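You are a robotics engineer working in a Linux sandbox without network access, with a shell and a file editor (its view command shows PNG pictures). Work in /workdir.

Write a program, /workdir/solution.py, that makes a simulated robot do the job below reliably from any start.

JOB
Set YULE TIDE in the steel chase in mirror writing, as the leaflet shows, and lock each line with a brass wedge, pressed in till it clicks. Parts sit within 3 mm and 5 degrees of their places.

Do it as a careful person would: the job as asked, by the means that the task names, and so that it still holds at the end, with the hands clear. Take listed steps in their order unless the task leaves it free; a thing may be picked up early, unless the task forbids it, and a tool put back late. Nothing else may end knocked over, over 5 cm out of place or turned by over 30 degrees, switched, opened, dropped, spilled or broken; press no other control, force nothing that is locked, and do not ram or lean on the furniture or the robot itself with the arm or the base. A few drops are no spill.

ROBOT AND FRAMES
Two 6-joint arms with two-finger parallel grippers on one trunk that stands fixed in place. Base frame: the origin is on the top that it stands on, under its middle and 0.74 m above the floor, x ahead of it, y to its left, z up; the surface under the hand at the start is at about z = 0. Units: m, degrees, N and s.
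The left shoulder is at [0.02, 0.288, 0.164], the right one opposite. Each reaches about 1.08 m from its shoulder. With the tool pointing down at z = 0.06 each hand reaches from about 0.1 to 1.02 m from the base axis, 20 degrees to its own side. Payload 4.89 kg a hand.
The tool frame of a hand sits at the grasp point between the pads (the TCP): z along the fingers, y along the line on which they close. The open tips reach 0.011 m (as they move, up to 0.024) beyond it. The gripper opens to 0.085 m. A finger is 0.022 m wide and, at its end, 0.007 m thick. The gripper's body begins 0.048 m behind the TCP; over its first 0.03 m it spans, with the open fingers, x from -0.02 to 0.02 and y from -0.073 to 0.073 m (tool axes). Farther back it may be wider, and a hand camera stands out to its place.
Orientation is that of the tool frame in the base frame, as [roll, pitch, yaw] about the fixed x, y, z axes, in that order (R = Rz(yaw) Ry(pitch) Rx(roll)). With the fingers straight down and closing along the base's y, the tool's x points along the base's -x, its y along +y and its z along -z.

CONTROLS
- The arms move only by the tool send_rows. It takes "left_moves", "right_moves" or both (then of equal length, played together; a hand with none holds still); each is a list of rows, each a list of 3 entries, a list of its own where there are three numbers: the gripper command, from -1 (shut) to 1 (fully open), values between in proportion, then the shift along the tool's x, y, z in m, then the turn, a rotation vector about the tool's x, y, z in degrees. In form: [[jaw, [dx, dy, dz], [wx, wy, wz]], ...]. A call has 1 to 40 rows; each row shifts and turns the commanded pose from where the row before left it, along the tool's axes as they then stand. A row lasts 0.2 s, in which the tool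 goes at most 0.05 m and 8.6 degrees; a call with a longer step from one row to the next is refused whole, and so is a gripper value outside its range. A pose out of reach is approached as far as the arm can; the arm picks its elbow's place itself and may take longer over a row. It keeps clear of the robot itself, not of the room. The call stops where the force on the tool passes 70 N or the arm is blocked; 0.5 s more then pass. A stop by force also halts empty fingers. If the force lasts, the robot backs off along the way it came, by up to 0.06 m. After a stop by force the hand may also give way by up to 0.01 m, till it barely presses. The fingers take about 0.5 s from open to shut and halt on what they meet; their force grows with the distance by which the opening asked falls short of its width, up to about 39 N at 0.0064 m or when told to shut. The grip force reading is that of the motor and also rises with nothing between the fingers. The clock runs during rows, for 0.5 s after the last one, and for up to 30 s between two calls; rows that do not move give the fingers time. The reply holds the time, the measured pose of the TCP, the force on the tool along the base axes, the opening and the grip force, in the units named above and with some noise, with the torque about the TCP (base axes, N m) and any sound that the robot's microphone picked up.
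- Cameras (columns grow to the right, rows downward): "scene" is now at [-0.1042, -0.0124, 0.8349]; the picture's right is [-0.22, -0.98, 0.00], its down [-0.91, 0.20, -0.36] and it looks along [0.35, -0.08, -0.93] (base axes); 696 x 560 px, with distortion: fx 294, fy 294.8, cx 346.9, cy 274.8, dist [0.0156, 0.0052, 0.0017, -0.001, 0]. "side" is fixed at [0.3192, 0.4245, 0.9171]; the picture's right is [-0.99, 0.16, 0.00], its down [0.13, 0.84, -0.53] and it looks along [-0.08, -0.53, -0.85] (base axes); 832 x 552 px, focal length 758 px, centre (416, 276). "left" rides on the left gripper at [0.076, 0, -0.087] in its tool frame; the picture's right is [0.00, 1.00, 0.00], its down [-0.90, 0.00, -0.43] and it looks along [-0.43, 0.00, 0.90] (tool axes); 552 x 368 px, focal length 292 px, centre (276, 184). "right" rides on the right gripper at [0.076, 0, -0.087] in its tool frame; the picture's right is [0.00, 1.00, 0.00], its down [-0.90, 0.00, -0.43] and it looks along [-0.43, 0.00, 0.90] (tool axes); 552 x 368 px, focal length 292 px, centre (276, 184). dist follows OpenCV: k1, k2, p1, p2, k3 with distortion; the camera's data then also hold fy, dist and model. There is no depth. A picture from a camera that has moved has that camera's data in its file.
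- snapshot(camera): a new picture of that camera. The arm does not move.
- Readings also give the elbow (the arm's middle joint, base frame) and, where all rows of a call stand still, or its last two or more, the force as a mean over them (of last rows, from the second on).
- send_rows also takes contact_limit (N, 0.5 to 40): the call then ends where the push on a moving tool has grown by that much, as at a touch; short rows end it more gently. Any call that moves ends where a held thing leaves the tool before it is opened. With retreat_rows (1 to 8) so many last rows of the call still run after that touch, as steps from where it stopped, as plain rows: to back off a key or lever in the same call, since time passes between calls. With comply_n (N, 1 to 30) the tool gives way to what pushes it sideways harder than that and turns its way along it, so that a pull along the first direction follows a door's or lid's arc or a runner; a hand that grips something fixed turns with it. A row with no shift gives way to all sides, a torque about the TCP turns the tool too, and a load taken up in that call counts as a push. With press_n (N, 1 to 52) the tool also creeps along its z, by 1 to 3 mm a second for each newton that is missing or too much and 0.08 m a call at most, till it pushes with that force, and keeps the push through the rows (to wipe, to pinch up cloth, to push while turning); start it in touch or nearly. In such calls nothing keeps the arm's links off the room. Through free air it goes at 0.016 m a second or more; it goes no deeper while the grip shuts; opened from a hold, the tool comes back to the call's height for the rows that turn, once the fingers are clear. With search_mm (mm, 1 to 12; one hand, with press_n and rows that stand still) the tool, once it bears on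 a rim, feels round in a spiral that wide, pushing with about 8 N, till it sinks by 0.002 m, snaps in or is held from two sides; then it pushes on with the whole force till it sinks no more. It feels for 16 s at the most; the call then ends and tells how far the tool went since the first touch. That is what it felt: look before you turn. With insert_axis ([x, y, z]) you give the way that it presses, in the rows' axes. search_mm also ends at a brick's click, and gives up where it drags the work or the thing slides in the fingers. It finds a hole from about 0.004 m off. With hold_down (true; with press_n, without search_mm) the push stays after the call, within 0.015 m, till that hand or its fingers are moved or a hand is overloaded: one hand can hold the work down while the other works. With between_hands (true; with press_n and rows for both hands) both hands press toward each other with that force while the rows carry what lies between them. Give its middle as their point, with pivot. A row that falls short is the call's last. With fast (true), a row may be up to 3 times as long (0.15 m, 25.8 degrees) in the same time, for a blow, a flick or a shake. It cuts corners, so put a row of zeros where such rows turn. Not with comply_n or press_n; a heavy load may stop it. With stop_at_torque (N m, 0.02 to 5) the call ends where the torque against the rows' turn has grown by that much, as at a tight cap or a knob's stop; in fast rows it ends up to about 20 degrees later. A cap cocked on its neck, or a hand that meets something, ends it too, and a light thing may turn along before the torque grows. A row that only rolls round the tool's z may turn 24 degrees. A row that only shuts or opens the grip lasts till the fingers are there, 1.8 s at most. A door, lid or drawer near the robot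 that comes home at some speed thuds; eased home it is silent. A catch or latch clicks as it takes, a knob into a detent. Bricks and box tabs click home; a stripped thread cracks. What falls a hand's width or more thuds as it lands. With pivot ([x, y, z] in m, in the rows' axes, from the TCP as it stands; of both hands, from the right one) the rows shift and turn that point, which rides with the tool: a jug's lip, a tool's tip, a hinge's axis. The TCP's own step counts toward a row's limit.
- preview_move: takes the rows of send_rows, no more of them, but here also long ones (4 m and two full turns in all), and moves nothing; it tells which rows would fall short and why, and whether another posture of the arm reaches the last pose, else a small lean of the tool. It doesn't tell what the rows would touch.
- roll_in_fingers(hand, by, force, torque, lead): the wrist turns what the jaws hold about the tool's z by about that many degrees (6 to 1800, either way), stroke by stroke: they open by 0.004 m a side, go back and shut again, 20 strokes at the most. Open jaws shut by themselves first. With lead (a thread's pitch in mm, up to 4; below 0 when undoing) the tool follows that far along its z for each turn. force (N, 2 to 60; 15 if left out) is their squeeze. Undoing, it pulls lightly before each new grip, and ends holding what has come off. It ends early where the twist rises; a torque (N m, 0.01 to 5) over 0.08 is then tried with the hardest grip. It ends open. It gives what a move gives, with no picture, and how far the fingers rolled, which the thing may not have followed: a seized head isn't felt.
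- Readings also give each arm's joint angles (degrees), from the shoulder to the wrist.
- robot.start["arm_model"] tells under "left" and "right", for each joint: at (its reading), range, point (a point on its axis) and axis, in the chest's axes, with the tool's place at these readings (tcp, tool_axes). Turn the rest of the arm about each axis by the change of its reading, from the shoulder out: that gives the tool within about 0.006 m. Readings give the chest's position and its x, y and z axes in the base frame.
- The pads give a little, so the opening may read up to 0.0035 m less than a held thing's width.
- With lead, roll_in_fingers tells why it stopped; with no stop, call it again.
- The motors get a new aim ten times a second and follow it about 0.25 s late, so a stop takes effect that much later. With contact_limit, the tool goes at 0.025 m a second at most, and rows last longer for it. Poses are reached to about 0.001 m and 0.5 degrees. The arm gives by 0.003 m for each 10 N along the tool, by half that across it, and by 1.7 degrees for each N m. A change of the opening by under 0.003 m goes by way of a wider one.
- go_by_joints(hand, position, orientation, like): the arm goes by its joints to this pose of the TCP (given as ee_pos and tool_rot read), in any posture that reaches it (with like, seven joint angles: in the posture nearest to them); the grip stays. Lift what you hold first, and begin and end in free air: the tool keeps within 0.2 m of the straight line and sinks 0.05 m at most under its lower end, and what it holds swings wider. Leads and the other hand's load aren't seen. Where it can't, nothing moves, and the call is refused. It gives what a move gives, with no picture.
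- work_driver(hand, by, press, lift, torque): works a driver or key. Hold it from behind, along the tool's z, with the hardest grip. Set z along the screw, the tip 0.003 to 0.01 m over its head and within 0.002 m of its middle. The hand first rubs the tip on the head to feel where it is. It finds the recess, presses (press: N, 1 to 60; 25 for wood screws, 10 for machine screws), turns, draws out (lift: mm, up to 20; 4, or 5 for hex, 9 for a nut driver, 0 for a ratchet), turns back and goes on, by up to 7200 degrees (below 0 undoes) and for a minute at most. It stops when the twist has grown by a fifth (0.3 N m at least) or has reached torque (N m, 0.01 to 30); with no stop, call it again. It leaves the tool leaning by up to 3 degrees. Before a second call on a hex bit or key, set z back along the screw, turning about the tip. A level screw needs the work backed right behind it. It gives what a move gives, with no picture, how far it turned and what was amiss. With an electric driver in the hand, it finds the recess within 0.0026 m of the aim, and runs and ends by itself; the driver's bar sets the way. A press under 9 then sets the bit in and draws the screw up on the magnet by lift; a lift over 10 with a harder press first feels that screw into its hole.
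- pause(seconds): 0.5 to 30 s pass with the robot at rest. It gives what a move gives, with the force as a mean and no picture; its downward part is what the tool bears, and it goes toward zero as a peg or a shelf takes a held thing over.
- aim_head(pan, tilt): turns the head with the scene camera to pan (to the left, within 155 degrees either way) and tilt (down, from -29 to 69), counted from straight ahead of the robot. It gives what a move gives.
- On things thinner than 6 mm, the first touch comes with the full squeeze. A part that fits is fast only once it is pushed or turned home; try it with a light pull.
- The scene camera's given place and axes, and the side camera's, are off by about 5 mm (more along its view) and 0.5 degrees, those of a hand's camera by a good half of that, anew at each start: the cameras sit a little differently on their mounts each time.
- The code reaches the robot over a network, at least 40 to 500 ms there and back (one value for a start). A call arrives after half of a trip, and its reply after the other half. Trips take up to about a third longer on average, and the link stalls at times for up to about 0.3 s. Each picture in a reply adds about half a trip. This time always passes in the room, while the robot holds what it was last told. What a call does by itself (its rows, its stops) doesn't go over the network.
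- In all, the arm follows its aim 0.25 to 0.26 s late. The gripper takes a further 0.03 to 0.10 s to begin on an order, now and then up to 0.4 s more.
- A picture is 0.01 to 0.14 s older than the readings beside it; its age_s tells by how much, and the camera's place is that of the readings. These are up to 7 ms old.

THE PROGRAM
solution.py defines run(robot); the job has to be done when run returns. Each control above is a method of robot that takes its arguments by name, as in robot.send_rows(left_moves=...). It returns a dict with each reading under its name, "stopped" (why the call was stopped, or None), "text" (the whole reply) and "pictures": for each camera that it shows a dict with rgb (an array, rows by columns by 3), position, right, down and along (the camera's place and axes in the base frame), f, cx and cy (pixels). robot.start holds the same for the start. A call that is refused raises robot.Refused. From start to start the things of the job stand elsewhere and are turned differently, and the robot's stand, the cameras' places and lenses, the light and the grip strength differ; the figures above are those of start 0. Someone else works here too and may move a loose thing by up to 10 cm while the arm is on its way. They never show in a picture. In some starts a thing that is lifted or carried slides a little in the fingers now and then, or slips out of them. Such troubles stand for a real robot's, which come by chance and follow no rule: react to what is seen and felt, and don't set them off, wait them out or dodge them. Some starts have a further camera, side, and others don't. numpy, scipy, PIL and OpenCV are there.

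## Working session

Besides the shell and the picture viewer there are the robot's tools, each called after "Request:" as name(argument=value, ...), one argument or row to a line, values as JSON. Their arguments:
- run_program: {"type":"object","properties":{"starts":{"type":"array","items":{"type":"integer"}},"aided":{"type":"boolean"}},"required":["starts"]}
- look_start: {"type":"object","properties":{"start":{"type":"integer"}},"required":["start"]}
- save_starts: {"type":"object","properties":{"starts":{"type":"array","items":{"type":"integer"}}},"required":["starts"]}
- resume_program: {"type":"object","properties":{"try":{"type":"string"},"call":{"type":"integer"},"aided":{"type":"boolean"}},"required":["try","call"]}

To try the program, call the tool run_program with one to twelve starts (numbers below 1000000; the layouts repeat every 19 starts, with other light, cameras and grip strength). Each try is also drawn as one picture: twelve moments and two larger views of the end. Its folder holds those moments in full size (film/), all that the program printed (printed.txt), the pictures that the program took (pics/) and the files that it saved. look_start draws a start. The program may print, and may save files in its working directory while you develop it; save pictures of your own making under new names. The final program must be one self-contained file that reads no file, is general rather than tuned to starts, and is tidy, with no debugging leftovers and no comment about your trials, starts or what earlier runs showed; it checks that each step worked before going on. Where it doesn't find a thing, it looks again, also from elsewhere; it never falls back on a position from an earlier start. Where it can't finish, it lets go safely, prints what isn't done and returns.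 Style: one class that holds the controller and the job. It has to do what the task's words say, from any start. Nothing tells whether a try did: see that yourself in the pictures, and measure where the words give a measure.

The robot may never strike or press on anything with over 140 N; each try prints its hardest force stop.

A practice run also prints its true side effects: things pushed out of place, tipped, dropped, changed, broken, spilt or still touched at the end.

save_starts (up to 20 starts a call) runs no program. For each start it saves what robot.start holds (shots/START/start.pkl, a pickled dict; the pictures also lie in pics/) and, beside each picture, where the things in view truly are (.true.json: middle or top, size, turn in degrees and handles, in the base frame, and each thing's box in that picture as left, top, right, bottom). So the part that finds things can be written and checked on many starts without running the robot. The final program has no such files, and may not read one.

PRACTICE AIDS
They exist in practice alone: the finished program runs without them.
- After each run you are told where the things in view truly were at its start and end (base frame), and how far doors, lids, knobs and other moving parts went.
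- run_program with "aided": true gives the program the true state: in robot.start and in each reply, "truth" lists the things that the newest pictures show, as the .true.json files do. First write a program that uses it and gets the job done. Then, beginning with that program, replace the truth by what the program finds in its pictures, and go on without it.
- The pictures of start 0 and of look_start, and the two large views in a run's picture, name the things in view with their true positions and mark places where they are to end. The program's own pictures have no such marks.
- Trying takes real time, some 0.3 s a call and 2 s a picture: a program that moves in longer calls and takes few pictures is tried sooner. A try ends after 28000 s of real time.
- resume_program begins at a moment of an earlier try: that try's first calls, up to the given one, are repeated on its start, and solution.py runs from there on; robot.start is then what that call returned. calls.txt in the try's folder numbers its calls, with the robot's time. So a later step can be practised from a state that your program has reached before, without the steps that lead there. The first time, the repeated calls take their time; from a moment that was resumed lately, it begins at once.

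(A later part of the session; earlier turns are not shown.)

```bash
cd /workdir; sed -n 1,520p dev/sol.py
```

```text
"""Sets YULE TIDE in the chase in mirror writing and locks each line with a brass wedge."""

import re
from itertools import islice, product
from types import SimpleNamespace

import cv2
import numpy as np
from numpy.linalg import inv, norm
from scipy.optimize import least_squares
from scipy.spatial.transform import Rotation
# ---------------------------------------------------------------- geometry

X, Y, Z = np.eye(3)


def unit(v):
    return v / np.maximum(norm(v, axis=-1, keepdims=True), 1e-12)


def dot(a, b):
    return (a * b).sum(-1)


def grid(*axes):
    """All combinations of the values, one a row."""
    return np.stack(np.meshgrid(*axes, indexing="ij"), -1).reshape(-1, len(axes))


def shift(offset):
    """The 4 x 4 pose (or stack of poses) that moves by offset."""
    offset = np.asarray(offset, float)
    pose = np.tile(np.eye(4), offset.shape[:-1] + (1, 1))
    pose[..., :3, 3] = offset
    return pose


def turn(axis, degrees=1.0):
    """The pose (or stack of poses) that turns by the rotation vector axis * degrees."""
    vector = np.asarray(axis, float) * np.asarray(degrees, float)[..., None]
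    pose = shift(np.zeros(vector.shape))
    matrices = Rotation.from_rotvec(vector.reshape(-1, 3), degrees=True).as_matrix()
    pose[..., :3, :3] = matrices.reshape(vector.shape + (3,))
    return pose


def frame(x, y, z, origin=(0, 0, 0)):
    pose = shift(origin)
    pose[:3, :3] = Rotation.from_matrix(np.column_stack([x, y, z])).as_matrix()
    return pose


def swing(a, b):
    """The shortest rotation vector, in degrees, that takes direction a to direction b."""
    axis = np.cross(a, b)
    return unit(axis) * np.degrees(np.arctan2(norm(axis), a @ b))


def rotation_of(pose):
    return Rotation.from_matrix(pose[..., :3, :3]).as_rotvec(degrees=True)


def tilt_of(pose):
    """The angle between the pose's z axis and straight up."""
    return np.degrees(np.arccos(np.clip(pose[..., 2, 2], -1, 1)))


def difference(a, b):
    """How far two poses are apart, in m and in degrees."""
    return norm(a[..., :3, 3] - b[..., :3, 3], axis=-1), norm(rotation_of(inv(a) @ b), axis=-1)


def place(pose, points):
    """Points (n, 3) given in the pose or poses, in the frame that those are given in."""
    return points @ np.swapaxes(pose[..., :3, :3], -1, -2) + pose[..., None, :3, 3]


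def place_balls(pose, balls):
    """Likewise for balls (x, y, z, radius)."""
    middles = place(pose, balls[:, :3])
    return np.concatenate([middles, 0 * middles[..., :1] + balls[:, 3:]], -1)


def pointing_down(yaw, pitch=0.0):
    """A tool whose camera faces along yaw; a negative pitch makes the camera look steeper."""
    return turn(Z, yaw) @ turn(Y, 180.0 - np.asarray(pitch, float))


def glide(start, goal, step=0.03, long_way=False):
    """Poses along the straight line from start to goal, no more than a row apart."""
    lean = swing(start[:3, 2], goal[:3, 2])
    roll = rotation_of(inv(turn(lean) @ start) @ goal)[2]
    if long_way:
        roll -= np.copysign(360, roll)
    line = goal[:3, 3] - start[:3, 3]
    rows = max(norm(line) / step, np.hypot(norm(lean), roll) / 7, 1)
    share = np.linspace(0, 1, int(np.ceil(rows)) + 1)[1:]
    poses = turn(lean, share) @ start @ turn(Z, roll * share)
    poses[:, :3, 3] = start[:3, 3] + share[:, None] * line
    return poses


def box_distance(points, pose, half):
    """Signed distance of points from the box of this half size about pose."""
    out = np.abs((points - pose[:3, 3]) @ pose[:3, :3]) - half
    return norm(np.maximum(out, 0), axis=-1) + np.minimum(out.max(-1), 0)


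def rod_balls(rods, count=6):
    """Balls (..., n, 4) that fill rods (a, b, radius)."""
    middles = [np.linspace(*np.broadcast_arrays(a, b), count, axis=-2) for a, b, _ in rods]
    return np.concatenate([np.concatenate([m, 0 * m[..., :1] + rod[2]], -1)
                           for m, rod in zip(middles, rods)], -2)


def rod_gap(balls, rods):
    """The least gap between balls (..., n, 4) and rods."""
    gaps = []
    for a, b, radius in rods:
        along, offset = np.subtract(b, a)[..., None, :], balls[..., :3] - np.array(a)[..., None, :]
        share = np.clip(dot(offset, along) / dot(along, along), 0, 1)
        gaps.append(norm(offset - share[..., None] * along, axis=-1) - balls[..., 3] - radius)
    return np.min(gaps, axis=(0, -1))
# ---------------------------------------------------------------- the robot's own shape

SIDE = {"left": 1, "right": -1}
OTHER = {"left": "right", "right": "left"}
OPEN = 0.085
RIGHT_BASE = np.array([0.06, -0.42, 0.164])
CAMERA = frame((0, 1, 0), (-0.903, 0, -0.43), (-0.43, 0, 0.903), (0.076, 0, -0.087))
HEAD_POLE = [((0, 0, 0), (0, 0, 0.06), 0.05), ((-0.08, 0, 0.08), (0.045, 0, 0.08), 0.022),
             ((0, 0, 0.08), (-0.12, 0, 0.85), 0.015)]


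def tip_reach(opening):
    """How far the fingertips stand out beyond the TCP."""
    return np.sqrt(0.0575 ** 2 - (0.037 - (OPEN - opening) / 2) ** 2) - 0.033


def finger_balls(opening):
    """Balls (x, y, z, radius) in the tool frame that fill the finger on the +y side."""
    pad = grid([-0.007, 0, 0.007], [0.004], -np.arange(0.004, 0.035, 0.006), [0.004])
    corners = grid([-0.011, 0, 0.011], [0, 0.0075], [0], [0])
    back = grid([-0.007, 0.007], [0.009], [-0.027, -0.037], [0.007])
    joints = np.vstack([grid([-0.012, 0, 0.012], [0.006], [-0.047], [0.008]),
                        grid([-0.005, 0.005], [0.022], [-0.05], [0.01])])
    return np.vstack([pad, corners, back, joints]) + [0, opening / 2, tip_reach(opening), 0]


def hand_balls(opening):
    """Balls in the tool frame that fill the fingers, the gripper's body and its camera."""
    links = np.vstack([grid([-0.007, 0.007], [0.01, 0.03], [-0.06], [0.013]),
                       grid([0], [0.047 + opening / 8], [-0.055, -0.07, -0.088], [0.015]),
                       grid([-0.02, 0.02], [0.02], [-0.1], [0.02])])
    half = np.vstack([finger_balls(opening), links])
    middle = [(0, 0, -0.13, 0.042), (0, 0, -0.17, 0.042), (0, 0, -0.21, 0.045),
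              (0.055, 0, -0.11, 0.02), (0.085, 0, -0.105, 0.026)]
    return np.vstack([half, half * [1, -1, 1, 1], middle])


def arm_shape(hand, tools):
    """The arm's links as rods (a, b, radius) at these tool poses, the last joint's angle,
    and how well the arm's usual posture reaches them (below 0: it doesn't)."""
    mirror = np.array([1, -SIDE[hand], 1])
    x, z, tcp = (tools[..., :3, column] * mirror for column in (0, 2, 3))
    base = RIGHT_BASE + 0 * tcp
    wrist = tcp - 0.242 * z
    to_wrist = wrist - base
    radius = np.hypot(to_wrist[..., 0], to_wrist[..., 1])
    pan = np.arctan2(to_wrist[..., 1], to_wrist[..., 0]) - np.arcsin(np.minimum(0.134 / radius, 1))
    ahead = np.stack([np.cos(pan), np.sin(pan), 0 * pan], -1)
    across = np.cross(Z, ahead)
    neck = unit(np.cross(z, across))
    end = to_wrist - 0.1 * neck - 0.134 * across
    bend = (dot(end, end) - 0.425 ** 2 - 0.392 ** 2) / (2 * 0.425 * 0.392)
    angle = np.arccos(np.clip(bend, -1, 1))
    lift = (np.arctan2(dot(end, ahead), end[..., 2])
            - np.arctan2(0.392 * np.sin(angle), 0.425 + 0.392 * np.cos(angle)))[..., None]
    elbow = base + 0.425 * (np.sin(lift) * ahead + np.cos(lift) * Z)
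    roll = np.degrees(np.arctan2(dot(np.cross(neck, -x), z), -dot(x, neck)))
    rods = {"base": (base * [1, 1, 0], base, 0.065),
            "shoulder": (base, base + 0.158 * across, 0.06),
            "upper arm": (base + 0.138 * across, elbow + 0.138 * across, 0.05),
            "elbow": (elbow + 0.138 * across, elbow, 0.058),
            "forearm": (elbow, base + end, 0.04),
            "wrist": (base + end - 0.015 * across, wrist - 0.1 * neck, 0.042),
            "neck": (wrist - 0.1 * neck, wrist, 0.042),
            "hand": (wrist - 0.02 * z, tcp, 0.045)}
    slack = np.min([radius - 0.16, bend + 0.925, (0.93 - bend) / 5, (168 - np.abs(roll)) / 500,
                    (0.9 - np.abs(dot(z, across))) / 5], axis=0)
    return {name: (a * mirror, b * mirror, r) for name, (a, b, r) in rods.items()}, roll, slack


def robot_balls(tools, openings, eye):
    """Balls that fill all of the robot that the camera of one hand may see."""
    balls = [rod_balls(HEAD_POLE, 30)]
    for hand, tool in tools.items():
        *rods, _ = arm_shape(hand, tool)[0].values()
        balls += [rod_balls(rods, 12),
                  place_balls(tool, hand_balls(openings[hand])[:-5 if hand == eye else None])]
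    return np.vstack(balls)


# ---------------------------------------------------------------- the shapes of the things

MAT_TOP, CHASE_FLOOR, CHASE_TOP, TYPE_TOP = 0.009, 0.012, 0.022, 0.035
WEDGE = "wedge"
# Each line as it is set, from the chase's right end to its left: the middle of its pocket
# (toward the red triangle), half the pocket's length and the parts.
LINES = [(0.034, 0.0657, ("Y", "U", "L", "E", WEDGE)),
         (-0.034, 0.0607, ("T", "I", "D", "E", WEDGE))]
# Each block's width, then the outline of its mirrored letter and of any hole in it, in mm.
LETTERS = {
    "Y": (32, "12.6 17 5 17 -2.2 3 -9.8 17 -12.6 17 -3.6 -2 -3.6 -17 3.6 -17 3.6 -2"),
    "U": (31, "12.5 17 5 17 5 -6.5 2.4 -10.8 -1.6 -12.8 -5.6 -12 -9.6 -7.5 -9.8 17 -12.5 17 "
              "-12.5 -6.5 -8.5 -14 -2.5 -17 3 -17 8.5 -14 12.5 -6.5"),
    "L": (24, "8.7 17 1.3 17 1.3 -14.2 -8.7 -14.2 -8.7 -17 8.7 -17"),
    "E": (27, "10.2 17 -10.2 17 -10.2 14.2 2.8 14.2 2.8 6.9 -6.2 6.9 -6.2 4.1 2.8 4.1 "
              "2.8 -14.2 -10.2 -14.2 -10.2 -17 10.2 -17"),
    "T": (30, "11.7 17 -11.7 17 -11.7 14.2 -3.7 14.2 -3.7 -17 3.7 -17 3.7 14.2 11.7 14.2"),
    "I": (14, "3.7 17 -3.7 17 -3.7 -17 3.7 -17"),
    "D": (34, "14 17 3.5 17 -6.5 13.5 -11.5 9 -14 3.3 -14 -3.3 -11.5 -9 -6.5 -13.5 3.5 -17 14 -17",
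          "6.5 14.2 6.5 -14.2 0 -13.3 -7 -9.5 -11.2 -2.5 -11.2 2.5 -7 9.5 0 13.3"),
    "V": (35, "14.2 17 6.8 17 -2.2 -7 -11.6 17 -14.2 17 -2 -17 3.9 -17"),
    "F": (26, "9.5 17 -9.5 17 -9.5 14.2 2.1 14.2 2.1 6.9 -6.2 6.9 -6.2 4.1 2.1 4.1 2.1 -17 9.5 -17"),
    "P": (28, "11 17 -0.2 17 -5.2 15.3 -9.2 12.4 -11.2 7.7 -9.2 1.7 3.6 -4.9 3.6 -17 11 -17",
          "3.6 14.2 3.6 -0.5 0 0.3 -6.4 3.4 -8.4 7.6 -6.8 10.7 -2.4 13.5"),
}


def rectangle(left, right, low, high):
    return np.array([(left, low), (right, low), (right, high), (left, high)], float)


def prism(outline, bottom, top, weights, spacing=3.5, pose=np.eye(4)):
    """Samples along the edges of an upright prism (mm, its outline running anticlockwise).
    Each row holds a point, the stretch of edge that it stands for, the normals of the faces to
    the left and right of that, and the weights of the evidence that counts there."""
    corners = np.column_stack([outline, 0 * outline[:, 0]])
    sides = np.roll(corners, -1, 0) - corners
    walls = unit(np.cross(sides, Z))
    edges = []
    for corner, side, wall, before in zip(corners, sides, walls, np.roll(walls, 1, 0)):
        edges += [(corner + top * Z, side, Z, wall), (corner + bottom * Z, side, wall, -Z)]
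        if top - bottom > 5:
            edges.append((corner + bottom * Z, (top - bottom) * Z, before, wall))
    rows = []
    for start, side, left, right in edges:
        count = int(np.ceil(norm(side) / spacing))
        for share in (np.arange(count) + 0.5) / count:
            vectors = np.array([(start + share * side) / 1000, side / count / 1000, left, right])
            rows.append(np.r_[(vectors @ pose[:3, :3].T).ravel(), weights])
    return np.array(rows, np.float32)


def make_shapes():
    """Each thing's half size, its body's top, the colour that marks it and its edges, about its
    middle (the chase: about the table under it). x runs along a line of type, y up the letters."""
    plain, marked, both = (1, 0.5, 0), (0, 0, 1), (0.6, 0.5, 0.6)   # outline, crease, colour
    shapes = {}
    for letter, (width, *outlines) in LETTERS.items():
        edges = [prism(rectangle(-width / 2, width / 2, -21, 21), -11.5, 8.5, plain, 6)]
        edges += [prism(np.array(outline.split(), float).reshape(-1, 2), 8.5, 11.5, marked, 6)
                  for outline in outlines]
        shapes[letter] = SimpleNamespace(half=np.array([width / 2000, 0.021, 0.0115]), top=0.0085,
                                         colour="ink", edges=np.vstack(edges))
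    profile = np.array([(5, -9.5), (8, -2.5), (8, 9.3), (-8, 9.3), (-8, -2.5), (-5, -9.5)])
    shapes[WEDGE] = SimpleNamespace(half=np.array([0.008, 0.0208, 0.0095]), top=0.0095, colour="brass",
                                    edges=prism(profile, -20.65, 20.65, both, 5, turn(X, 90)))
    top, floor = CHASE_TOP * 1000, CHASE_FLOOR * 1000
    edges = [prism(rectangle(-88, 88, -72, 72), MAT_TOP * 1000, top, plain, 12),
             prism(np.array([(-14, 58), (14, 58), (0, 70)]), top, top, marked, 6)]
    bars = [(-88, 88, -12.7, 12.7), (-88, 88, 55.3, 72), (-88, 88, -72, -55.3)]
    for middle, half, _ in LINES:
        end, near, far = 1000 * np.array([half, middle - 0.0213, middle + 0.0213])
        edges.append(prism(rectangle(-end, end, near, far)[::-1], floor, top, plain, 8))
        bars += [(-88, -end, near, far), (end, 88, near, far)]
    for shape in shapes.values():
        shape.boxes = [(np.eye(4), shape.half)]
    boxes = [(shift([a + b, c + d, 0]), np.array([b - a, d - c, CHASE_TOP])) for a, b, c, d in np.divide(bars, 2000)]
    shapes["chase"] = SimpleNamespace(half=np.array([0.088, 0.072, CHASE_TOP]), colour="red", edges=np.vstack(edges),
                                      boxes=boxes + [(np.eye(4), np.array([0.088, 0.072, CHASE_FLOOR]))])
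    return shapes


def make_slots(middle, half, names):
    """Where the parts of a line belong in the chase."""
    slots, right = [], half
    for name in names:
        width, _, height = SHAPES[name].half
        x = width - half if name == WEDGE else right - width
        slots.append(SimpleNamespace(name=name, pose=shift([x, middle, CHASE_FLOOR + height]), filled=False))
        right -= 2 * width
    return slots


def make_part(name, pose):
    """A part that is known to be what its name says."""
    return SimpleNamespace(name=name, pose=pose, quality=1, odds={name: 1})


def boxes_of(things):
    """The boxes (pose, half size) that fill these things."""
    return [(thing.pose @ pose, half) for thing in things for pose, half in SHAPES[thing.name].boxes]


def distance_from(things, points):
    return np.min([box_distance(points, *box) for box in boxes_of(things)] + [1 + 0 * points[..., 0]], axis=0)


def likenesses(name):
    """The turns that leave the thing looking the same."""
    return turn(Z, [0, 180] if name in ("I", WEDGE) else [0])


def corners_of(name):
    """The corners of the box about a thing, and the middles of its edges and faces."""
    return grid(*[[-1, 0, 1]] * 3) * SHAPES[name].half


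def depth_below(name, pose):
    """How far the thing reaches below its middle."""
    return np.abs(pose[..., 2, :3]) @ SHAPES[name].half


SHAPES = make_shapes()
UPRIGHT = [np.eye(4)]
FALLEN = [turn(Y, 90), turn(Y, -90), turn(Y, 180), turn(X, 90), turn(X, -90)]


# ---------------------------------------------------------------- pictures

MAT_COLOUR = np.array([65, 100, 83], np.float32)
LYING_FLAT = (0.004, 0.004, 0, 0, 0, 8)
LYING_ANYHOW = (0.004, 0.004, 0.003, 8, 8, 8)
WIDE_SEARCH = (6, 5, 4, 3, 2, 2, 1.5, 1.5, 1.5)
FIRM = 0.62   # the quality from which a fit is trusted


def blur(image, sigma):
    return cv2.GaussianBlur(image, (0, 0), sigma)


def ramp(values, low, high):
    return np.clip((values - low) / (high - low), 0, 1)


def white_balance(rgb):
    """Gains that give the green mat its usual colour, or None if too little of it shows."""
    pixels, gains = blur(rgb, 2)[::3, ::3].reshape(-1, 3), np.ones(3, np.float32)
    for _ in range(3):
        red, green, blue = (pixels * gains).T
        mat = pixels[(green > 1.15 * red) & (green > 1.03 * blue) & (green > 40)]
        if len(mat) < 1500:
            return None
        gains = MAT_COLOUR / np.median(mat, 0).astype(np.float32)
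    return gains


def project(view, points):
    """Pixels and depths of points."""
    local = place(inv(view.camera), points) @ view.lens.T
    return local[:, :2] / np.maximum(local[:, 2:], 1e-3), local[:, 2]


def make_view(picture, hand, mount, gains, balls):
    """A picture with its camera, and with what the balls hide marked as blind."""
    view = SimpleNamespace(
        rgb=picture["rgb"], hand=hand, gains=gains, clear=np.ones(picture["rgb"].shape[:2], np.uint8),
        camera=frame(picture["right"], picture["down"], picture["along"], picture["position"]) @ mount,
        lens=np.array([[picture["f"], 0, picture["cx"] - 0.5],
                       [0, picture["f"], picture["cy"] - 0.5], [0, 0, 1]]))
    pixels, depths = project(view, balls[:, :3])
    for pixel, depth, ball in zip(pixels, depths, balls):
        if depth > 1.2 * ball[3] + 0.01 and np.abs(pixel).max() < 2000:
            slant = norm(ball[:3] - view.camera[:3, 3]) / depth
            size = picture["f"] * ball[3] / depth * min(slant, 1.3)
            cv2.circle(view.clear, tuple(int(p) for p in pixel), int(size) + 5, 0, -1)
    return view


def colours(rgb, gains):
    """How much each pixel looks like the things that are looked for, and the picture with the
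    mat's ruling taken out."""
    rgb = rgb.astype(np.float32)
    glare = ramp(np.minimum(rgb[..., 0], rgb[..., 1]), 244, 252)
    rgb = rgb * gains
    unruled = cv2.morphologyEx(rgb, cv2.MORPH_OPEN, np.ones((7, 7)))
    on_mat = (ramp(unruled[..., 1] / (unruled[..., 0] + 1), 1.06, 1.2)
              * ramp(unruled[..., 1] / (unruled[..., 2] + 1), 0.98, 1.05)
              * ramp(rgb[..., 1] / (rgb[..., 0] + 1), 0.98, 1.08))
    rgb = rgb + on_mat[..., None] * (0.8 * MAT_COLOUR - rgb)
    red, green, blue = np.moveaxis(rgb + 8, -1, 0)
    pink, yellow = np.log(red / green), np.log(green / blue)
    return SimpleNamespace(
        picture=np.dstack([np.log(green + 15), 1.5 * pink, 1.5 * yellow]), vivid=np.hypot(pink, yellow),
        ink=(blue - red) / 80, red=ramp(red / green, 1.2, 1.8),
        brass=np.maximum(np.clip(yellow, 0.25, 0.9), 0.9 * glare), mat=on_mat,
        ground=(on_mat > 0.3) | ((blur(yellow, 1) > 0.17) & (red < 1.5 * green)))


def slopes(image):
    return cv2.Scharr(image, -1, 1, 0) / 32, cv2.Scharr(image, -1, 0, 1) / 32


def depths_of(things, patch):
    """How far ahead the nearest of these things is at each pixel of the patch (1 m: none is)."""
    size = len(patch.clear)
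    rays = np.float32((grid(range(size), range(size), [0])[:, [1, 0, 2]] - size / 2 + 0.01) / patch.focal)
    rays[:, 2] = 1
    depths = np.ones(size * size, np.float32)
    for pose, half in boxes_of(things):
        eye = np.float32(inv(pose) @ patch.camera)
        near_and_far = np.float32([-half - 0.001, half + 0.001] - eye[:3, 3])[..., None] / (eye[:3, :3] @ rays.T + 1e-9)
        enter, leave = near_and_far.min(0).max(0), near_and_far.max(0).min(0)
        depths = np.where((0 < enter) & (enter < leave), np.minimum(depths, enter), depths)
    return depths.reshape(size, size)


def patches(views, centre, radius, known=(), pitch=0.0007, most=None):
    """Squares of the best views, all of one scale and looking straight at centre. They tell what
    the known things hide, and where the edges of known parts may mislead a search."""
    size, found = 2 * int(radius / pitch), []
    known = [thing for thing in known if thing.quality > FIRM and distance_from([thing], centre) < radius + 0.05]
    for view in views:
        ray = centre - view.camera[:3, 3]
        camera = turn(swing(view.camera[:3, 2], ray)) @ view.camera
        camera[:3, 3] = view.camera[:3, 3]
        focal = norm(ray) / pitch
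        lens = np.array([[focal, 0, size / 2], [0, focal, size / 2], [0, 0, 1]])
        warp = lens @ camera[:3, :3].T @ view.camera[:3, :3] @ inv(view.lens)
        clear = cv2.warpPerspective(view.clear, warp, (size, size), flags=cv2.INTER_NEAREST)
        share = clear[size // 4:-size // 4, size // 4:-size // 4].mean()
        if ray @ view.camera[:3, 2] > 0 and share > 0.2:
            found.append(SimpleNamespace(
                view=view, camera=camera, focal=focal, pitch=pitch, warp=warp, maps={},
                clear=clear.astype(np.float32), worth=(share * camera[2, 2]) ** 2 / focal))
    found = sorted(found, key=lambda patch: -patch.worth)[:most]
    for patch in found:
        rgb = cv2.warpPerspective(patch.view.rgb, patch.warp, (size, size), flags=cv2.INTER_CUBIC,
                                  borderMode=cv2.BORDER_REPLICATE)
        patch.colours = colours(rgb, patch.view.gains)
        patch.depths = patch.clear * depths_of(known, patch)
        patch.misleading = depths_of([thing for thing in known if thing.name != "chase"], patch) < 1
    return found


def edge_maps(patch, colour, spread=0):
    """Per pixel: the way across any edge (its angle doubled), and the way in which the colour
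    grows; both are about 1 long on a clear edge."""
    if (colour, spread) not in patch.maps:
        gx, gy = slopes(blur(patch.colours.picture, 0.8))
        energy = (gx ** 2 + gy ** 2).sum(-1)
        scale = np.sqrt(energy * (2 * blur(energy, 3) + 0.012 ** 2)) + 0.004 ** 2
        cx, cy = slopes(blur(getattr(patch.colours, colour), 0.8))
        norm = np.sqrt(2 * blur(cx ** 2 + cy ** 2, 3) + 0.04 ** 2)
        maps = np.dstack([(gx ** 2 - gy ** 2).sum(-1) / scale, 2 * (gx * gy).sum(-1) / scale,
                          cx / norm, cy / norm]).astype(np.float32) * patch.clear[..., None]
        if spread:
            maps[patch.misleading] *= 0.4
        patch.maps[colour, spread] = blur(maps, spread) if spread else maps
    return patch.maps[colour, spread]


def outlines(name, poses, patch):
    """The edge samples that the patch would show of the thing at each pose: whose they are,
    their pixels and normals there, what counts as evidence, and how they move with the pose."""
    shape = SHAPES[name]
    points, stretches, lefts, rights, weights = np.split(shape.edges, 5, axis=1)
    local = (inv(patch.camera) @ poses).astype(np.float32)
    eye = inv(local)[:, :3, 3]
    left, right = (np.float32(eye @ faces.T > dot(points, faces)) for faces in (lefts, rights))
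    plain = np.where(left == right, left * weights[:, 1], weights[:, 0])
    signed = (left - right) * weights[:, 2] * ((unit(eye)[:, 2:] > 0.3) | (shape.colour != "ink"))
    owner, sample = np.nonzero(plain + np.abs(signed))
    plain, signed = plain[owner, sample], signed[owner, sample]
    arms, along = ((v @ local[:, :3, :3].swapaxes(1, 2))[owner, sample] for v in (points, stretches))
    spots = arms + local[owner, :3, 3]
    rays = spots[:, :2] / spots[:, 2:]
    dx, dy = (along[:, :2] - rays * along[:, 2:]).T
    length = np.hypot(dx, dy) + 1e-9
    nx, ny = dy / length, -dx / length
    pixels = (rays * patch.focal + len(patch.clear) / 2).astype(np.float32)
    normals = np.column_stack([nx, ny])
    pull = np.column_stack([normals, -dot(normals, rays)]) * patch.focal / spots[:, 2:]
    in_sight = spots[:, 2] < cv2.remap(patch.depths, pixels[None], None, cv2.INTER_NEAREST)[0]
    worth = plain + np.abs(signed)
    signs = np.column_stack([plain * (nx * nx - ny * ny), plain * 2 * nx * ny, signed * nx, signed * ny])
    return SimpleNamespace(
        owner=owner, pixels=pixels, normals=normals, signs=(signs / worth[:, None]).astype(np.float32),
        length=length * worth * in_sight, pull=pull @ patch.camera[:3, :3].T, arms=arms @ patch.camera[:3, :3].T)


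def response(edges, maps, offsets):
    """How well the maps bear out each edge sample, at each of these offsets in pixels."""
    u, v = (edges.pixels[:, i, None] + offsets[..., i].astype(np.float32) for i in (0, 1))
    values = cv2.remap(maps, u, v, cv2.INTER_LINEAR)
    return sum(values[..., i] * edges.signs[:, i, None] for i in range(4))


def scan(name, poses, shifts, seen, most):
    """The likeliest of these poses, each moved by the best of the shifts."""
    merits = np.zeros((len(poses), len(shifts)))
    for patch in seen:
        edges = outlines(name, poses, patch)
        offsets = shifts @ patch.camera[:3, :2] / patch.pitch
        found = response(edges, edge_maps(patch, SHAPES[name].colour, 2.5), offsets)
        merits += ((edges.owner == np.arange(len(poses))[:, None]) * edges.length) @ (found - 0.06)
    best = np.argsort(-merits.max(1))[:most]
    return shift(shifts[merits.argmax(1)[best]]) @ poses[best], merits.max(1)[best]


def nudge(poses, steps):
    """The poses shifted and turned (m, degrees) about their own origins."""
    moved = turn(steps[..., 3:]) @ poses
    moved[..., :3, 3] = poses[..., :3, 3] + steps[..., :3]
    return moved


def refine(name, starts, seen, doubt, windows=(4, 3, 3, 2, 2, 1.5, 1.5)):
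```

```bash
cd /workdir; sed -n 520,835p dev/sol.py
```

```text
def refine(name, starts, seen, doubt, windows=(4, 3, 3, 2, 2, 1.5, 1.5)):
    """Draws the thing's edges onto those in the patches, from each start; gives the best fit.
    doubt tells how far it may shift and turn: six widths, or six such steps as rows."""
    freedom = np.diag(doubt) if np.ndim(doubt) == 1 else doubt
    moves, poses = np.zeros((len(starts), 6)), starts
    for window in windows:
        reach = np.linspace(-2, 2, 2 * int(1.5 * window) + 3) * window
        stiffness, force = np.tile(np.eye(6), (len(starts), 1, 1)), -moves
        found, shown = np.zeros((2, len(starts)))
        for patch in seen:
            edges = outlines(name, poses, patch)
            strength = response(edges, edge_maps(patch, SHAPES[name].colour),
                                reach[:, None] * edges.normals[:, None])
            peaks = np.maximum(strength, 0) ** 3 * np.exp(-0.5 * (reach / window) ** 2)
            miss = peaks @ reach / (peaks.sum(1) + 1e-6)
            levers = np.hstack([edges.pull, np.radians(np.cross(edges.arms, edges.pull))]) @ freedom.T
            owned = (edges.owner == np.arange(len(starts))[:, None]) * edges.length
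            weighted = (owned * np.sqrt(peaks.max(1)) / (0.002 * window ** 2))[:, None] * levers.T
            stiffness, force = stiffness + weighted @ levers, force + weighted @ miss
            found, shown = found + owned @ strength[:, len(reach) // 2], shown + owned.sum(1)
        moves = moves + np.linalg.solve(stiffness, force[..., None])[..., 0]
        poses = nudge(starts, moves @ freedom)
    best = np.argmax(found - 0.3 * shown)
    return SimpleNamespace(name=name, pose=poses[best], merit=found[best] - 0.3 * shown[best],
                           quality=found[best] / (shown[best] + 0.03), shown=shown[best])


def ground_point(view, pixels, height):
    """Where the rays through pixels pass this height."""
    rays = np.column_stack([pixels, np.ones(len(pixels))]) @ inv(view.lens).T @ view.camera[:3, :3].T
    return view.camera[:3, 3] + rays * (height - view.camera[2, 3]) / rays[:, 2:]


def square(reach, step):
    """Level shifts up to reach either way."""
    steps = np.arange(-round(reach / step), round(reach / step) + 1) * step
    return grid(steps, steps, [0])


def find_chase(views, last_seen):
    """Tries the place where the chase was last seen, and each small red mark as its triangle."""
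    fits, doubt = [], (0.005, 0.005, 0, 0, 0, 3)
    for view in views:
        if last_seen is not None:
            fits.append(refine("chase", last_seen[None], patches([view], last_seen[:3, 3], 0.18, pitch=0.0015), doubt))
        red = colours(view.rgb, view.gains).red * view.clear > 0.5
        _, _, boxes, middles = cv2.connectedComponentsWithStats(red.astype(np.uint8))
        for mark in ground_point(view, middles[(boxes[:, 4] > 25) & (boxes[:, 4] < 600)], CHASE_TOP):
            seen = patches([view], mark, 0.18, pitch=0.0015)
            poses = shift(mark * [1, 1, 0]) @ turn(Z, np.arange(0, 360, 4)) @ shift(-0.062 * Y)
            fits.append(refine("chase", scan("chase", poses, square(0.003, 0.003), seen, 2)[0], seen, doubt))
    return max((fit for fit in fits if fit.quality > 0.65), key=lambda fit: fit.merit, default=None)


def calibrate(views, chase):
    """The chase's pose and each camera's true place on its mount, from views of the chase."""
    corners = grid([-0.07, 0.07], [-0.06, 0.06], [CHASE_TOP])
    sightings = []
    for view in views:
        seen = patches([view], chase[:3, 3], 0.13, pitch=0.0009)
        fit = refine("chase", chase[None], seen, (0.005,) * 3 + (0.5,) * 3, WIDE_SEARCH)
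        if fit.quality > 0.7 and fit.shown > 0.9:
            sightings.append((view, project(view, place(fit.pose, corners))[0]))

    def unpack(x):
        mounts = {hand: shift(y[:3] / 1000) @ turn(y[3:]) for hand, y in zip(SIDE, x[3:].reshape(2, 6))}
        return chase @ shift([x[0] / 1000, x[1] / 1000, 0]) @ turn(Z, x[2]), mounts

    def errors(x):
        pose, mounts = unpack(x)
        misses = [project(SimpleNamespace(camera=view.camera @ mounts[view.hand], lens=view.lens),
                          place(pose, corners))[0] - pixels for view, pixels in sightings]
        return np.r_[np.ravel(misses) / 0.3, x[3:] / np.tile([3, 3, 3, 0.3, 0.3, 0.3], 2)]

    return unpack(least_squares(errors, np.zeros(15), loss="soft_l1").x)


# ---------------------------------------------------------------- the room

CELL = 0.003
MAP_X, MAP_Y = np.arange(-0.09, 0.87, CELL), np.arange(-0.78, 0.78, CELL)
MAP_POINTS = grid(MAP_X, MAP_Y, [0]).reshape(len(MAP_X), len(MAP_Y), 3)
LEVELS = np.arange(0.045, 0.275, 0.015, dtype=np.float32)
# Before the room is mapped, the arms stay over the highest level and close to the robot.
UNKNOWN_ROOM = SimpleNamespace(spans=np.zeros(MAP_POINTS.shape[:2] + LEVELS.shape, np.float32),
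                               low=np.array([-1, -0.52]), high=np.array([0.62, 0.52]))


def disc(radius):
    return cv2.getStructuringElement(cv2.MORPH_ELLIPSE, (2 * radius + 1,) * 2)


def closed(mask, radius):
    return cv2.morphologyEx(mask.astype(np.uint8), cv2.MORPH_CLOSE, disc(radius))


def without_specks(mask, least):
    _, labels, boxes, _ = cv2.connectedComponentsWithStats(mask.astype(np.uint8))
    return mask & (boxes[:, 4] > least)[labels]


def on_map(view, image, height):
    """An image of the view as it falls on the map at this height."""
    plane = np.array([[0, CELL, MAP_X[0]], [CELL, 0, MAP_Y[0]], [0, 0, height], [0, 0, 1]])
    warp = view.lens @ inv(view.camera)[:3] @ plane
    ahead = np.add.outer(np.arange(len(MAP_X)) * warp[2, 1], np.arange(len(MAP_Y)) * warp[2, 0])
    return (ahead > 0.03 - warp[2, 2]) * cv2.warpPerspective(
        image.astype(np.float32), warp, ahead.shape[::-1], flags=cv2.INTER_LINEAR | cv2.WARP_INVERSE_MAP)


def slant(view):
    """How far from straight down the view sees each spot of the map, as a tangent."""
    return norm(MAP_POINTS[..., :2] - view.camera[:2, 3], axis=-1) / view.camera[2, 3]


def expanse(mask, view):
    """The large, unbroken stretches of a mask."""
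    return without_specks(cv2.morphologyEx(closed(mask, 1), cv2.MORPH_OPEN, disc(2)) * view.clear > 0, 5000)


def map_room(views, chase):
    """The mat, how far the ground was seen to go before any wall, and how far each spot is from
    what may reach each level. Space is empty if the ground shows through it, or else something
    vivid in one view and something dull in another."""
    no_dull, no_vivid = np.zeros((2,) + LEVELS.shape + MAP_POINTS.shape[:2], bool)
    bare, green = np.zeros((2,) + MAP_POINTS.shape[:2])
    for view in views:
        seen = colours(view.rgb, view.gains)
        ground = expanse(seen.ground, view)
        vivid, dull = (expanse(mask & ~seen.ground, view) for mask in (seen.vivid > 0.26, seen.vivid < 0.18))
        for level, height in enumerate(LEVELS):
            no_dull[level] |= on_map(view, ground | vivid, height) > 0.9
            no_vivid[level] |= on_map(view, ground | dull, height) > 0.9
        bare += (on_map(view, ground, 0) > 0.9) & (slant(view) < 0.7)
        green += on_map(view, (seen.mat - 0.3) * view.clear, MAT_TOP)
    free = no_dull & no_vivid
    free[-1] = True
    taken = ((bare == 0) | ~free[0]) & (box_distance(MAP_POINTS, chase, SHAPES["chase"].half) > 0.015)
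    taken = without_specks(cv2.morphologyEx(taken.astype(np.uint8), cv2.MORPH_OPEN, disc(1)) > 0, 300)
    taken = cv2.morphologyEx(taken.astype(np.uint8), cv2.MORPH_CLOSE, np.ones((15, 15)))
    x, y = MAP_POINTS[..., 0], np.abs(MAP_POINTS[..., 1])
    robot = (np.hypot(x - RIGHT_BASE[0], y + RIGHT_BASE[1]) < 0.16) | (np.hypot(x, y) < 0.1) | (x < 0.07)
    heights = taken * ~robot * LEVELS[1:][free[1:].argmax(0)]
    ground = MAP_POINTS[without_specks(bare > 0, 2000), :2]
    (x, y), size, angle = cv2.minAreaRect(MAP_POINTS[without_specks(green > 0, 2000), :2].astype(np.float32))
    return SimpleNamespace(
        spans=CELL * np.dstack([cv2.distanceTransform(np.uint8(heights < level), cv2.DIST_L2, 5)
                                for level in LEVELS]),
        low=np.minimum(UNKNOWN_ROOM.low, ground.min(0) + 0.04),
        high=np.maximum(UNKNOWN_ROOM.high, ground.max(0) - 0.04),
        mat=SimpleNamespace(pose=shift([x, y, 0]) @ turn(Z, angle), half=np.r_[np.add(size, CELL) / 2, MAT_TOP]))


def room_distance(room, points):
    """Distance of points from the large things on the table."""
    cells = np.rint((points[..., :2] - MAP_POINTS[0, 0, :2]) / CELL).astype(int)
    cells = np.clip(cells, 0, np.subtract(MAP_POINTS.shape[:2], 1))
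    over = np.maximum(points[..., 2:3].astype(np.float32) - LEVELS, 0)
    return np.sqrt((room.spans[cells[..., 0], cells[..., 1]] ** 2 + over ** 2).min(-1))


def wall_distance(room, points):
    return np.minimum(points[..., :2] - room.low, room.high - points[..., :2]).min(-1)


def likely_spots(views, room, chase, type_set):
    """How much each spot of the map looks like a loose part: by corners that stand out from the
    ground, or in the chase by the colour of wood and brass."""
    corners, weight, warm = np.zeros((3,) + MAP_POINTS.shape[:2])
    for view in views:
        seen, height, steep = colours(view.rgb, view.gains), view.camera[2, 3], slant(view) < 1
        near_ground = closed(expanse(seen.ground, view), 9) * view.clear
        gx, gy = slopes(blur(seen.picture, 0.7))
        scale = cv2.erode(near_ground, disc(2)) / ((gx ** 2 + gy ** 2).sum(-1) + 0.03 ** 2)
        width = 0.007 * view.lens[0, 0] / height
        xx, xy, yy = (blur(g.sum(-1) * scale, width) for g in (gx * gx, gx * gy, gy * gy))
        trust = cv2.erode(near_ground, disc(3), borderValue=0) / height ** 2
        corners += on_map(view, (xx + yy - np.hypot(xx - yy, 2 * xy)) * width * trust, 0.022) * steep
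        weight += on_map(view, trust, 0.022) * steep
        warm += on_map(view, (closed(seen.ground & (seen.mat < 0.3), 4) - 0.5) * view.clear, 0.033) * steep
    on_ground = (room.spans[..., 0] > 0) & (box_distance(MAP_POINTS, room.mat.pose, room.mat.half) < 0.22)
    return np.where(box_distance(MAP_POINTS, chase, SHAPES["chase"].half) > 0.002, corners / (weight + 2) * on_ground,
                    3.0 * (warm > 0) * (distance_from(type_set, MAP_POINTS + 0.025 * Z) > 0.004))


def supports(spot, mat, chase, type_set):
    """How a thing may lie at a spot, as (slope, level, doubt): flat on the table, the mat, the
    chase or the type, askew across the edge of any of them, or half in a pocket."""
    found, edges = [], []
    for pose, half, level in ((mat.pose, mat.half, 0.007), (chase, SHAPES["chase"].half, 0.017)):
        edge, *beside = box_distance(spot + 1e-4 * np.array([0 * X, X, Y]), pose, half + Z)
        edges.append(edge)
        if -0.015 < edge < 0.038:
            found.append((turn(unit(np.cross(Z, [*(beside - edge), 0])), 20), level, LYING_ANYHOW))
    from_type = distance_from(type_set, spot * [1, 1, 0] + CHASE_TOP * Z)
    levels = {0: edges[0] > -0.003, MAT_TOP: edges[0] < 0.012 and edges[1] > -0.003,
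              CHASE_TOP: edges[1] < 0.012, CHASE_FLOOR: edges[1] < -0.015, TYPE_TOP: from_type < 0.012}
    found += [(np.eye(4), level, LYING_FLAT) for level, possible in levels.items() if possible]
    for lean, level, possible in ((18, 0.018, edges[1] < -0.005), (30, 0.03, from_type < 0.03)):
        found += [(turn(chase[:3, :3] @ axis, lean), level, LYING_ANYHOW) for axis in (X, -X, Y, -Y) if possible]
    return found


def recognise(spot, seen, supports, names, attitudes):
    """Fits of these things, lying in these attitudes near a spot."""
    trials, fits = [], []
    for name, attitude, (slope, level, doubt) in product(names, attitudes, supports):
        middle = shift([*spot[:2], level + depth_below(name, attitude)])
        poses = middle @ slope @ turn(Z, np.arange(0, 360, 12)) @ attitude
        starts, merits = scan(name, poses, square(0.018, 0.0036), seen[:2], 4)
        if tilt_of(attitude) > 45:
            starts = np.concatenate([starts, nudge(starts[:2], np.r_[0 * Z, 180 * Z])])
        trials.append((merits[0], name, starts, doubt))
    for _, name, starts, doubt in sorted(trials, key=lambda trial: -trial[0])[:10]:
        fits.append(refine(name, starts, seen, doubt))
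        fits[-1].merit *= (1 if doubt is LYING_FLAT else 0.9) * (1 if tilt_of(starts[0]) < 135 else 0.85)
    return fits


def best_of(fits):
    """The best fit, with the odds of each name against its own."""
    fits = sorted(fits, key=lambda fit: fit.merit)
    fits[-1].odds = {fit.name: fit.merit / max(fits[-1].merit, 1e-6) for fit in fits}
    return fits[-1]


def find_parts(views, room, chase, type_set, wanted):
    """The loose blocks and wedges that show in the views; wanted ones may have fallen over."""
    likely, sites, missing = likely_spots(views, room, chase, type_set), [], list(wanted)
    known = type_set + [make_part("chase", chase)]
    while (smooth := blur(likely, 3.5)).max() > 0.7 and len(sites) < 45:
        spot = MAP_POINTS[np.unravel_index(smooth.argmax(), smooth.shape)] + 0.02 * Z
        site = spot, patches(views, spot, 0.055, known, most=4), supports(spot, room.mat, chase, type_set)
        fits = recognise(*site, [*LETTERS, WEDGE], UPRIGHT)
        fit = best_of(fits)
        firm = fit.quality > FIRM and fit.name != WEDGE
        sites.append((None if firm else site, fits))
        likely[norm(MAP_POINTS[..., :2] - spot[:2], axis=-1) < 0.015] = 0
        if fit.quality > 0.45:
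            likely[distance_from([fit], MAP_POINTS + fit.pose[2, 3] * Z) < 0.012] = 0
        if firm:
            known.append(fit)
            if fit.name in missing:
                missing.remove(fit.name)
    found = [best_of(fits + (recognise(*site, sorted(set(missing)), FALLEN) if site else []))
             for site, fits in sites]
    parts = []
    for fit in sorted(found, key=lambda fit: -fit.merit):
        if fit.quality > 0.45 and distance_from(parts + type_set, fit.pose[:3, 3]) > 0.005:
            parts.append(fit)
    return parts


# ---------------------------------------------------------------- grasps

HOVER = 0.07
MOST_LEAN = 62
# How a part may be laid down, each with the number of grasps that it then takes to set it.
RESTS = list(zip((1, 2, 2, 3, 3, 3), UPRIGHT + FALLEN))


def lean_of(tools):
    return 180 - tilt_of(tools)


def gripping_balls(width, opening):
    """Balls that fill the hand as it shuts from opening to width, with room to spare at the back."""
    balls = np.vstack([hand_balls(opening), finger_balls(width), finger_balls(width) * [1, -1, 1, 1]])
    balls[:, 3] += 0.05 * np.maximum(-balls[:, 2], 0)
    return balls


def backed_off(tools):
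    """Poses from which the fingers come down on a part without brushing it."""
    across = tools[..., :3, 1]
    return shift(HOVER * unit(Z - across * across[..., 2:])) @ tools


def setting_grasps(name):
    """The tool poses, in the part's frame, with which it can be set: across its length, clear of
    the chase's rim and of the block to its right."""
    shape = SHAPES[name]
    tcp = [min(0, shape.half[0] - 0.013), 0, shape.top - 0.0075 + tip_reach(2 * shape.half[1])]
    return shift(tcp) @ pointing_down([0, 180])


def shifting_grasps(name, axis):
    """Tool poses, in the part's frame, that shut along this axis of it, and the share of a full
    hold that the pads get there."""
    shape, closing, other = SHAPES[name], np.eye(3)[axis], np.eye(3)[axis - 1]
    pitch, roll, aside, deep = grid(np.arange(0, 360, 10), [0, 180], np.arange(-4, 5) * 0.003,
                                    np.arange(-6, 5) * 0.0015).T
    tips = (frame(np.cross(closing, other), closing, other) @ turn(Y, pitch) @ turn(Z, roll)
            @ shift(np.column_stack([aside, 0 * aside, deep])))
    pad = place(tips, grid(np.arange(-4, 5) * 0.0022, [0], -np.arange(0.0005, 0.024, 0.001)))
    touching = (np.abs(pad) < shape.half).all(-1) & (pad[..., 2] < shape.top)
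    return tips @ shift(-tip_reach(2 * shape.half[axis]) * Z), np.minimum(touching.sum(1) / 100, 1)


def resting_costs(name, grasps, balls):
    """What it costs to lay the part down from each grasp, in the best attitude that this allows."""
    costs = []
    for steps, attitude in RESTS:
        tools = shift(depth_below(name, attitude) * Z) @ attitude @ grasps
        gaps = (tools[:, 2, :3] @ balls[:, :3].T + tools[:, 2, 3:] - balls[:, 3]).min(1)
        possible = (gaps > 0.001) & (lean_of(tools) < MOST_LEAN)
        costs.append(np.where(possible, 10 * steps + (lean_of(tools) / 60) ** 2, np.inf))
    return np.min(costs, 0)


def tightness(gaps, ample):
    """A cost that grows as a gap gets narrower than ample."""
    return np.where(gaps > 0, 2 * np.maximum(1 - gaps / ample, 0), np.inf)


# ---------------------------------------------------------------- the controller and the job
```

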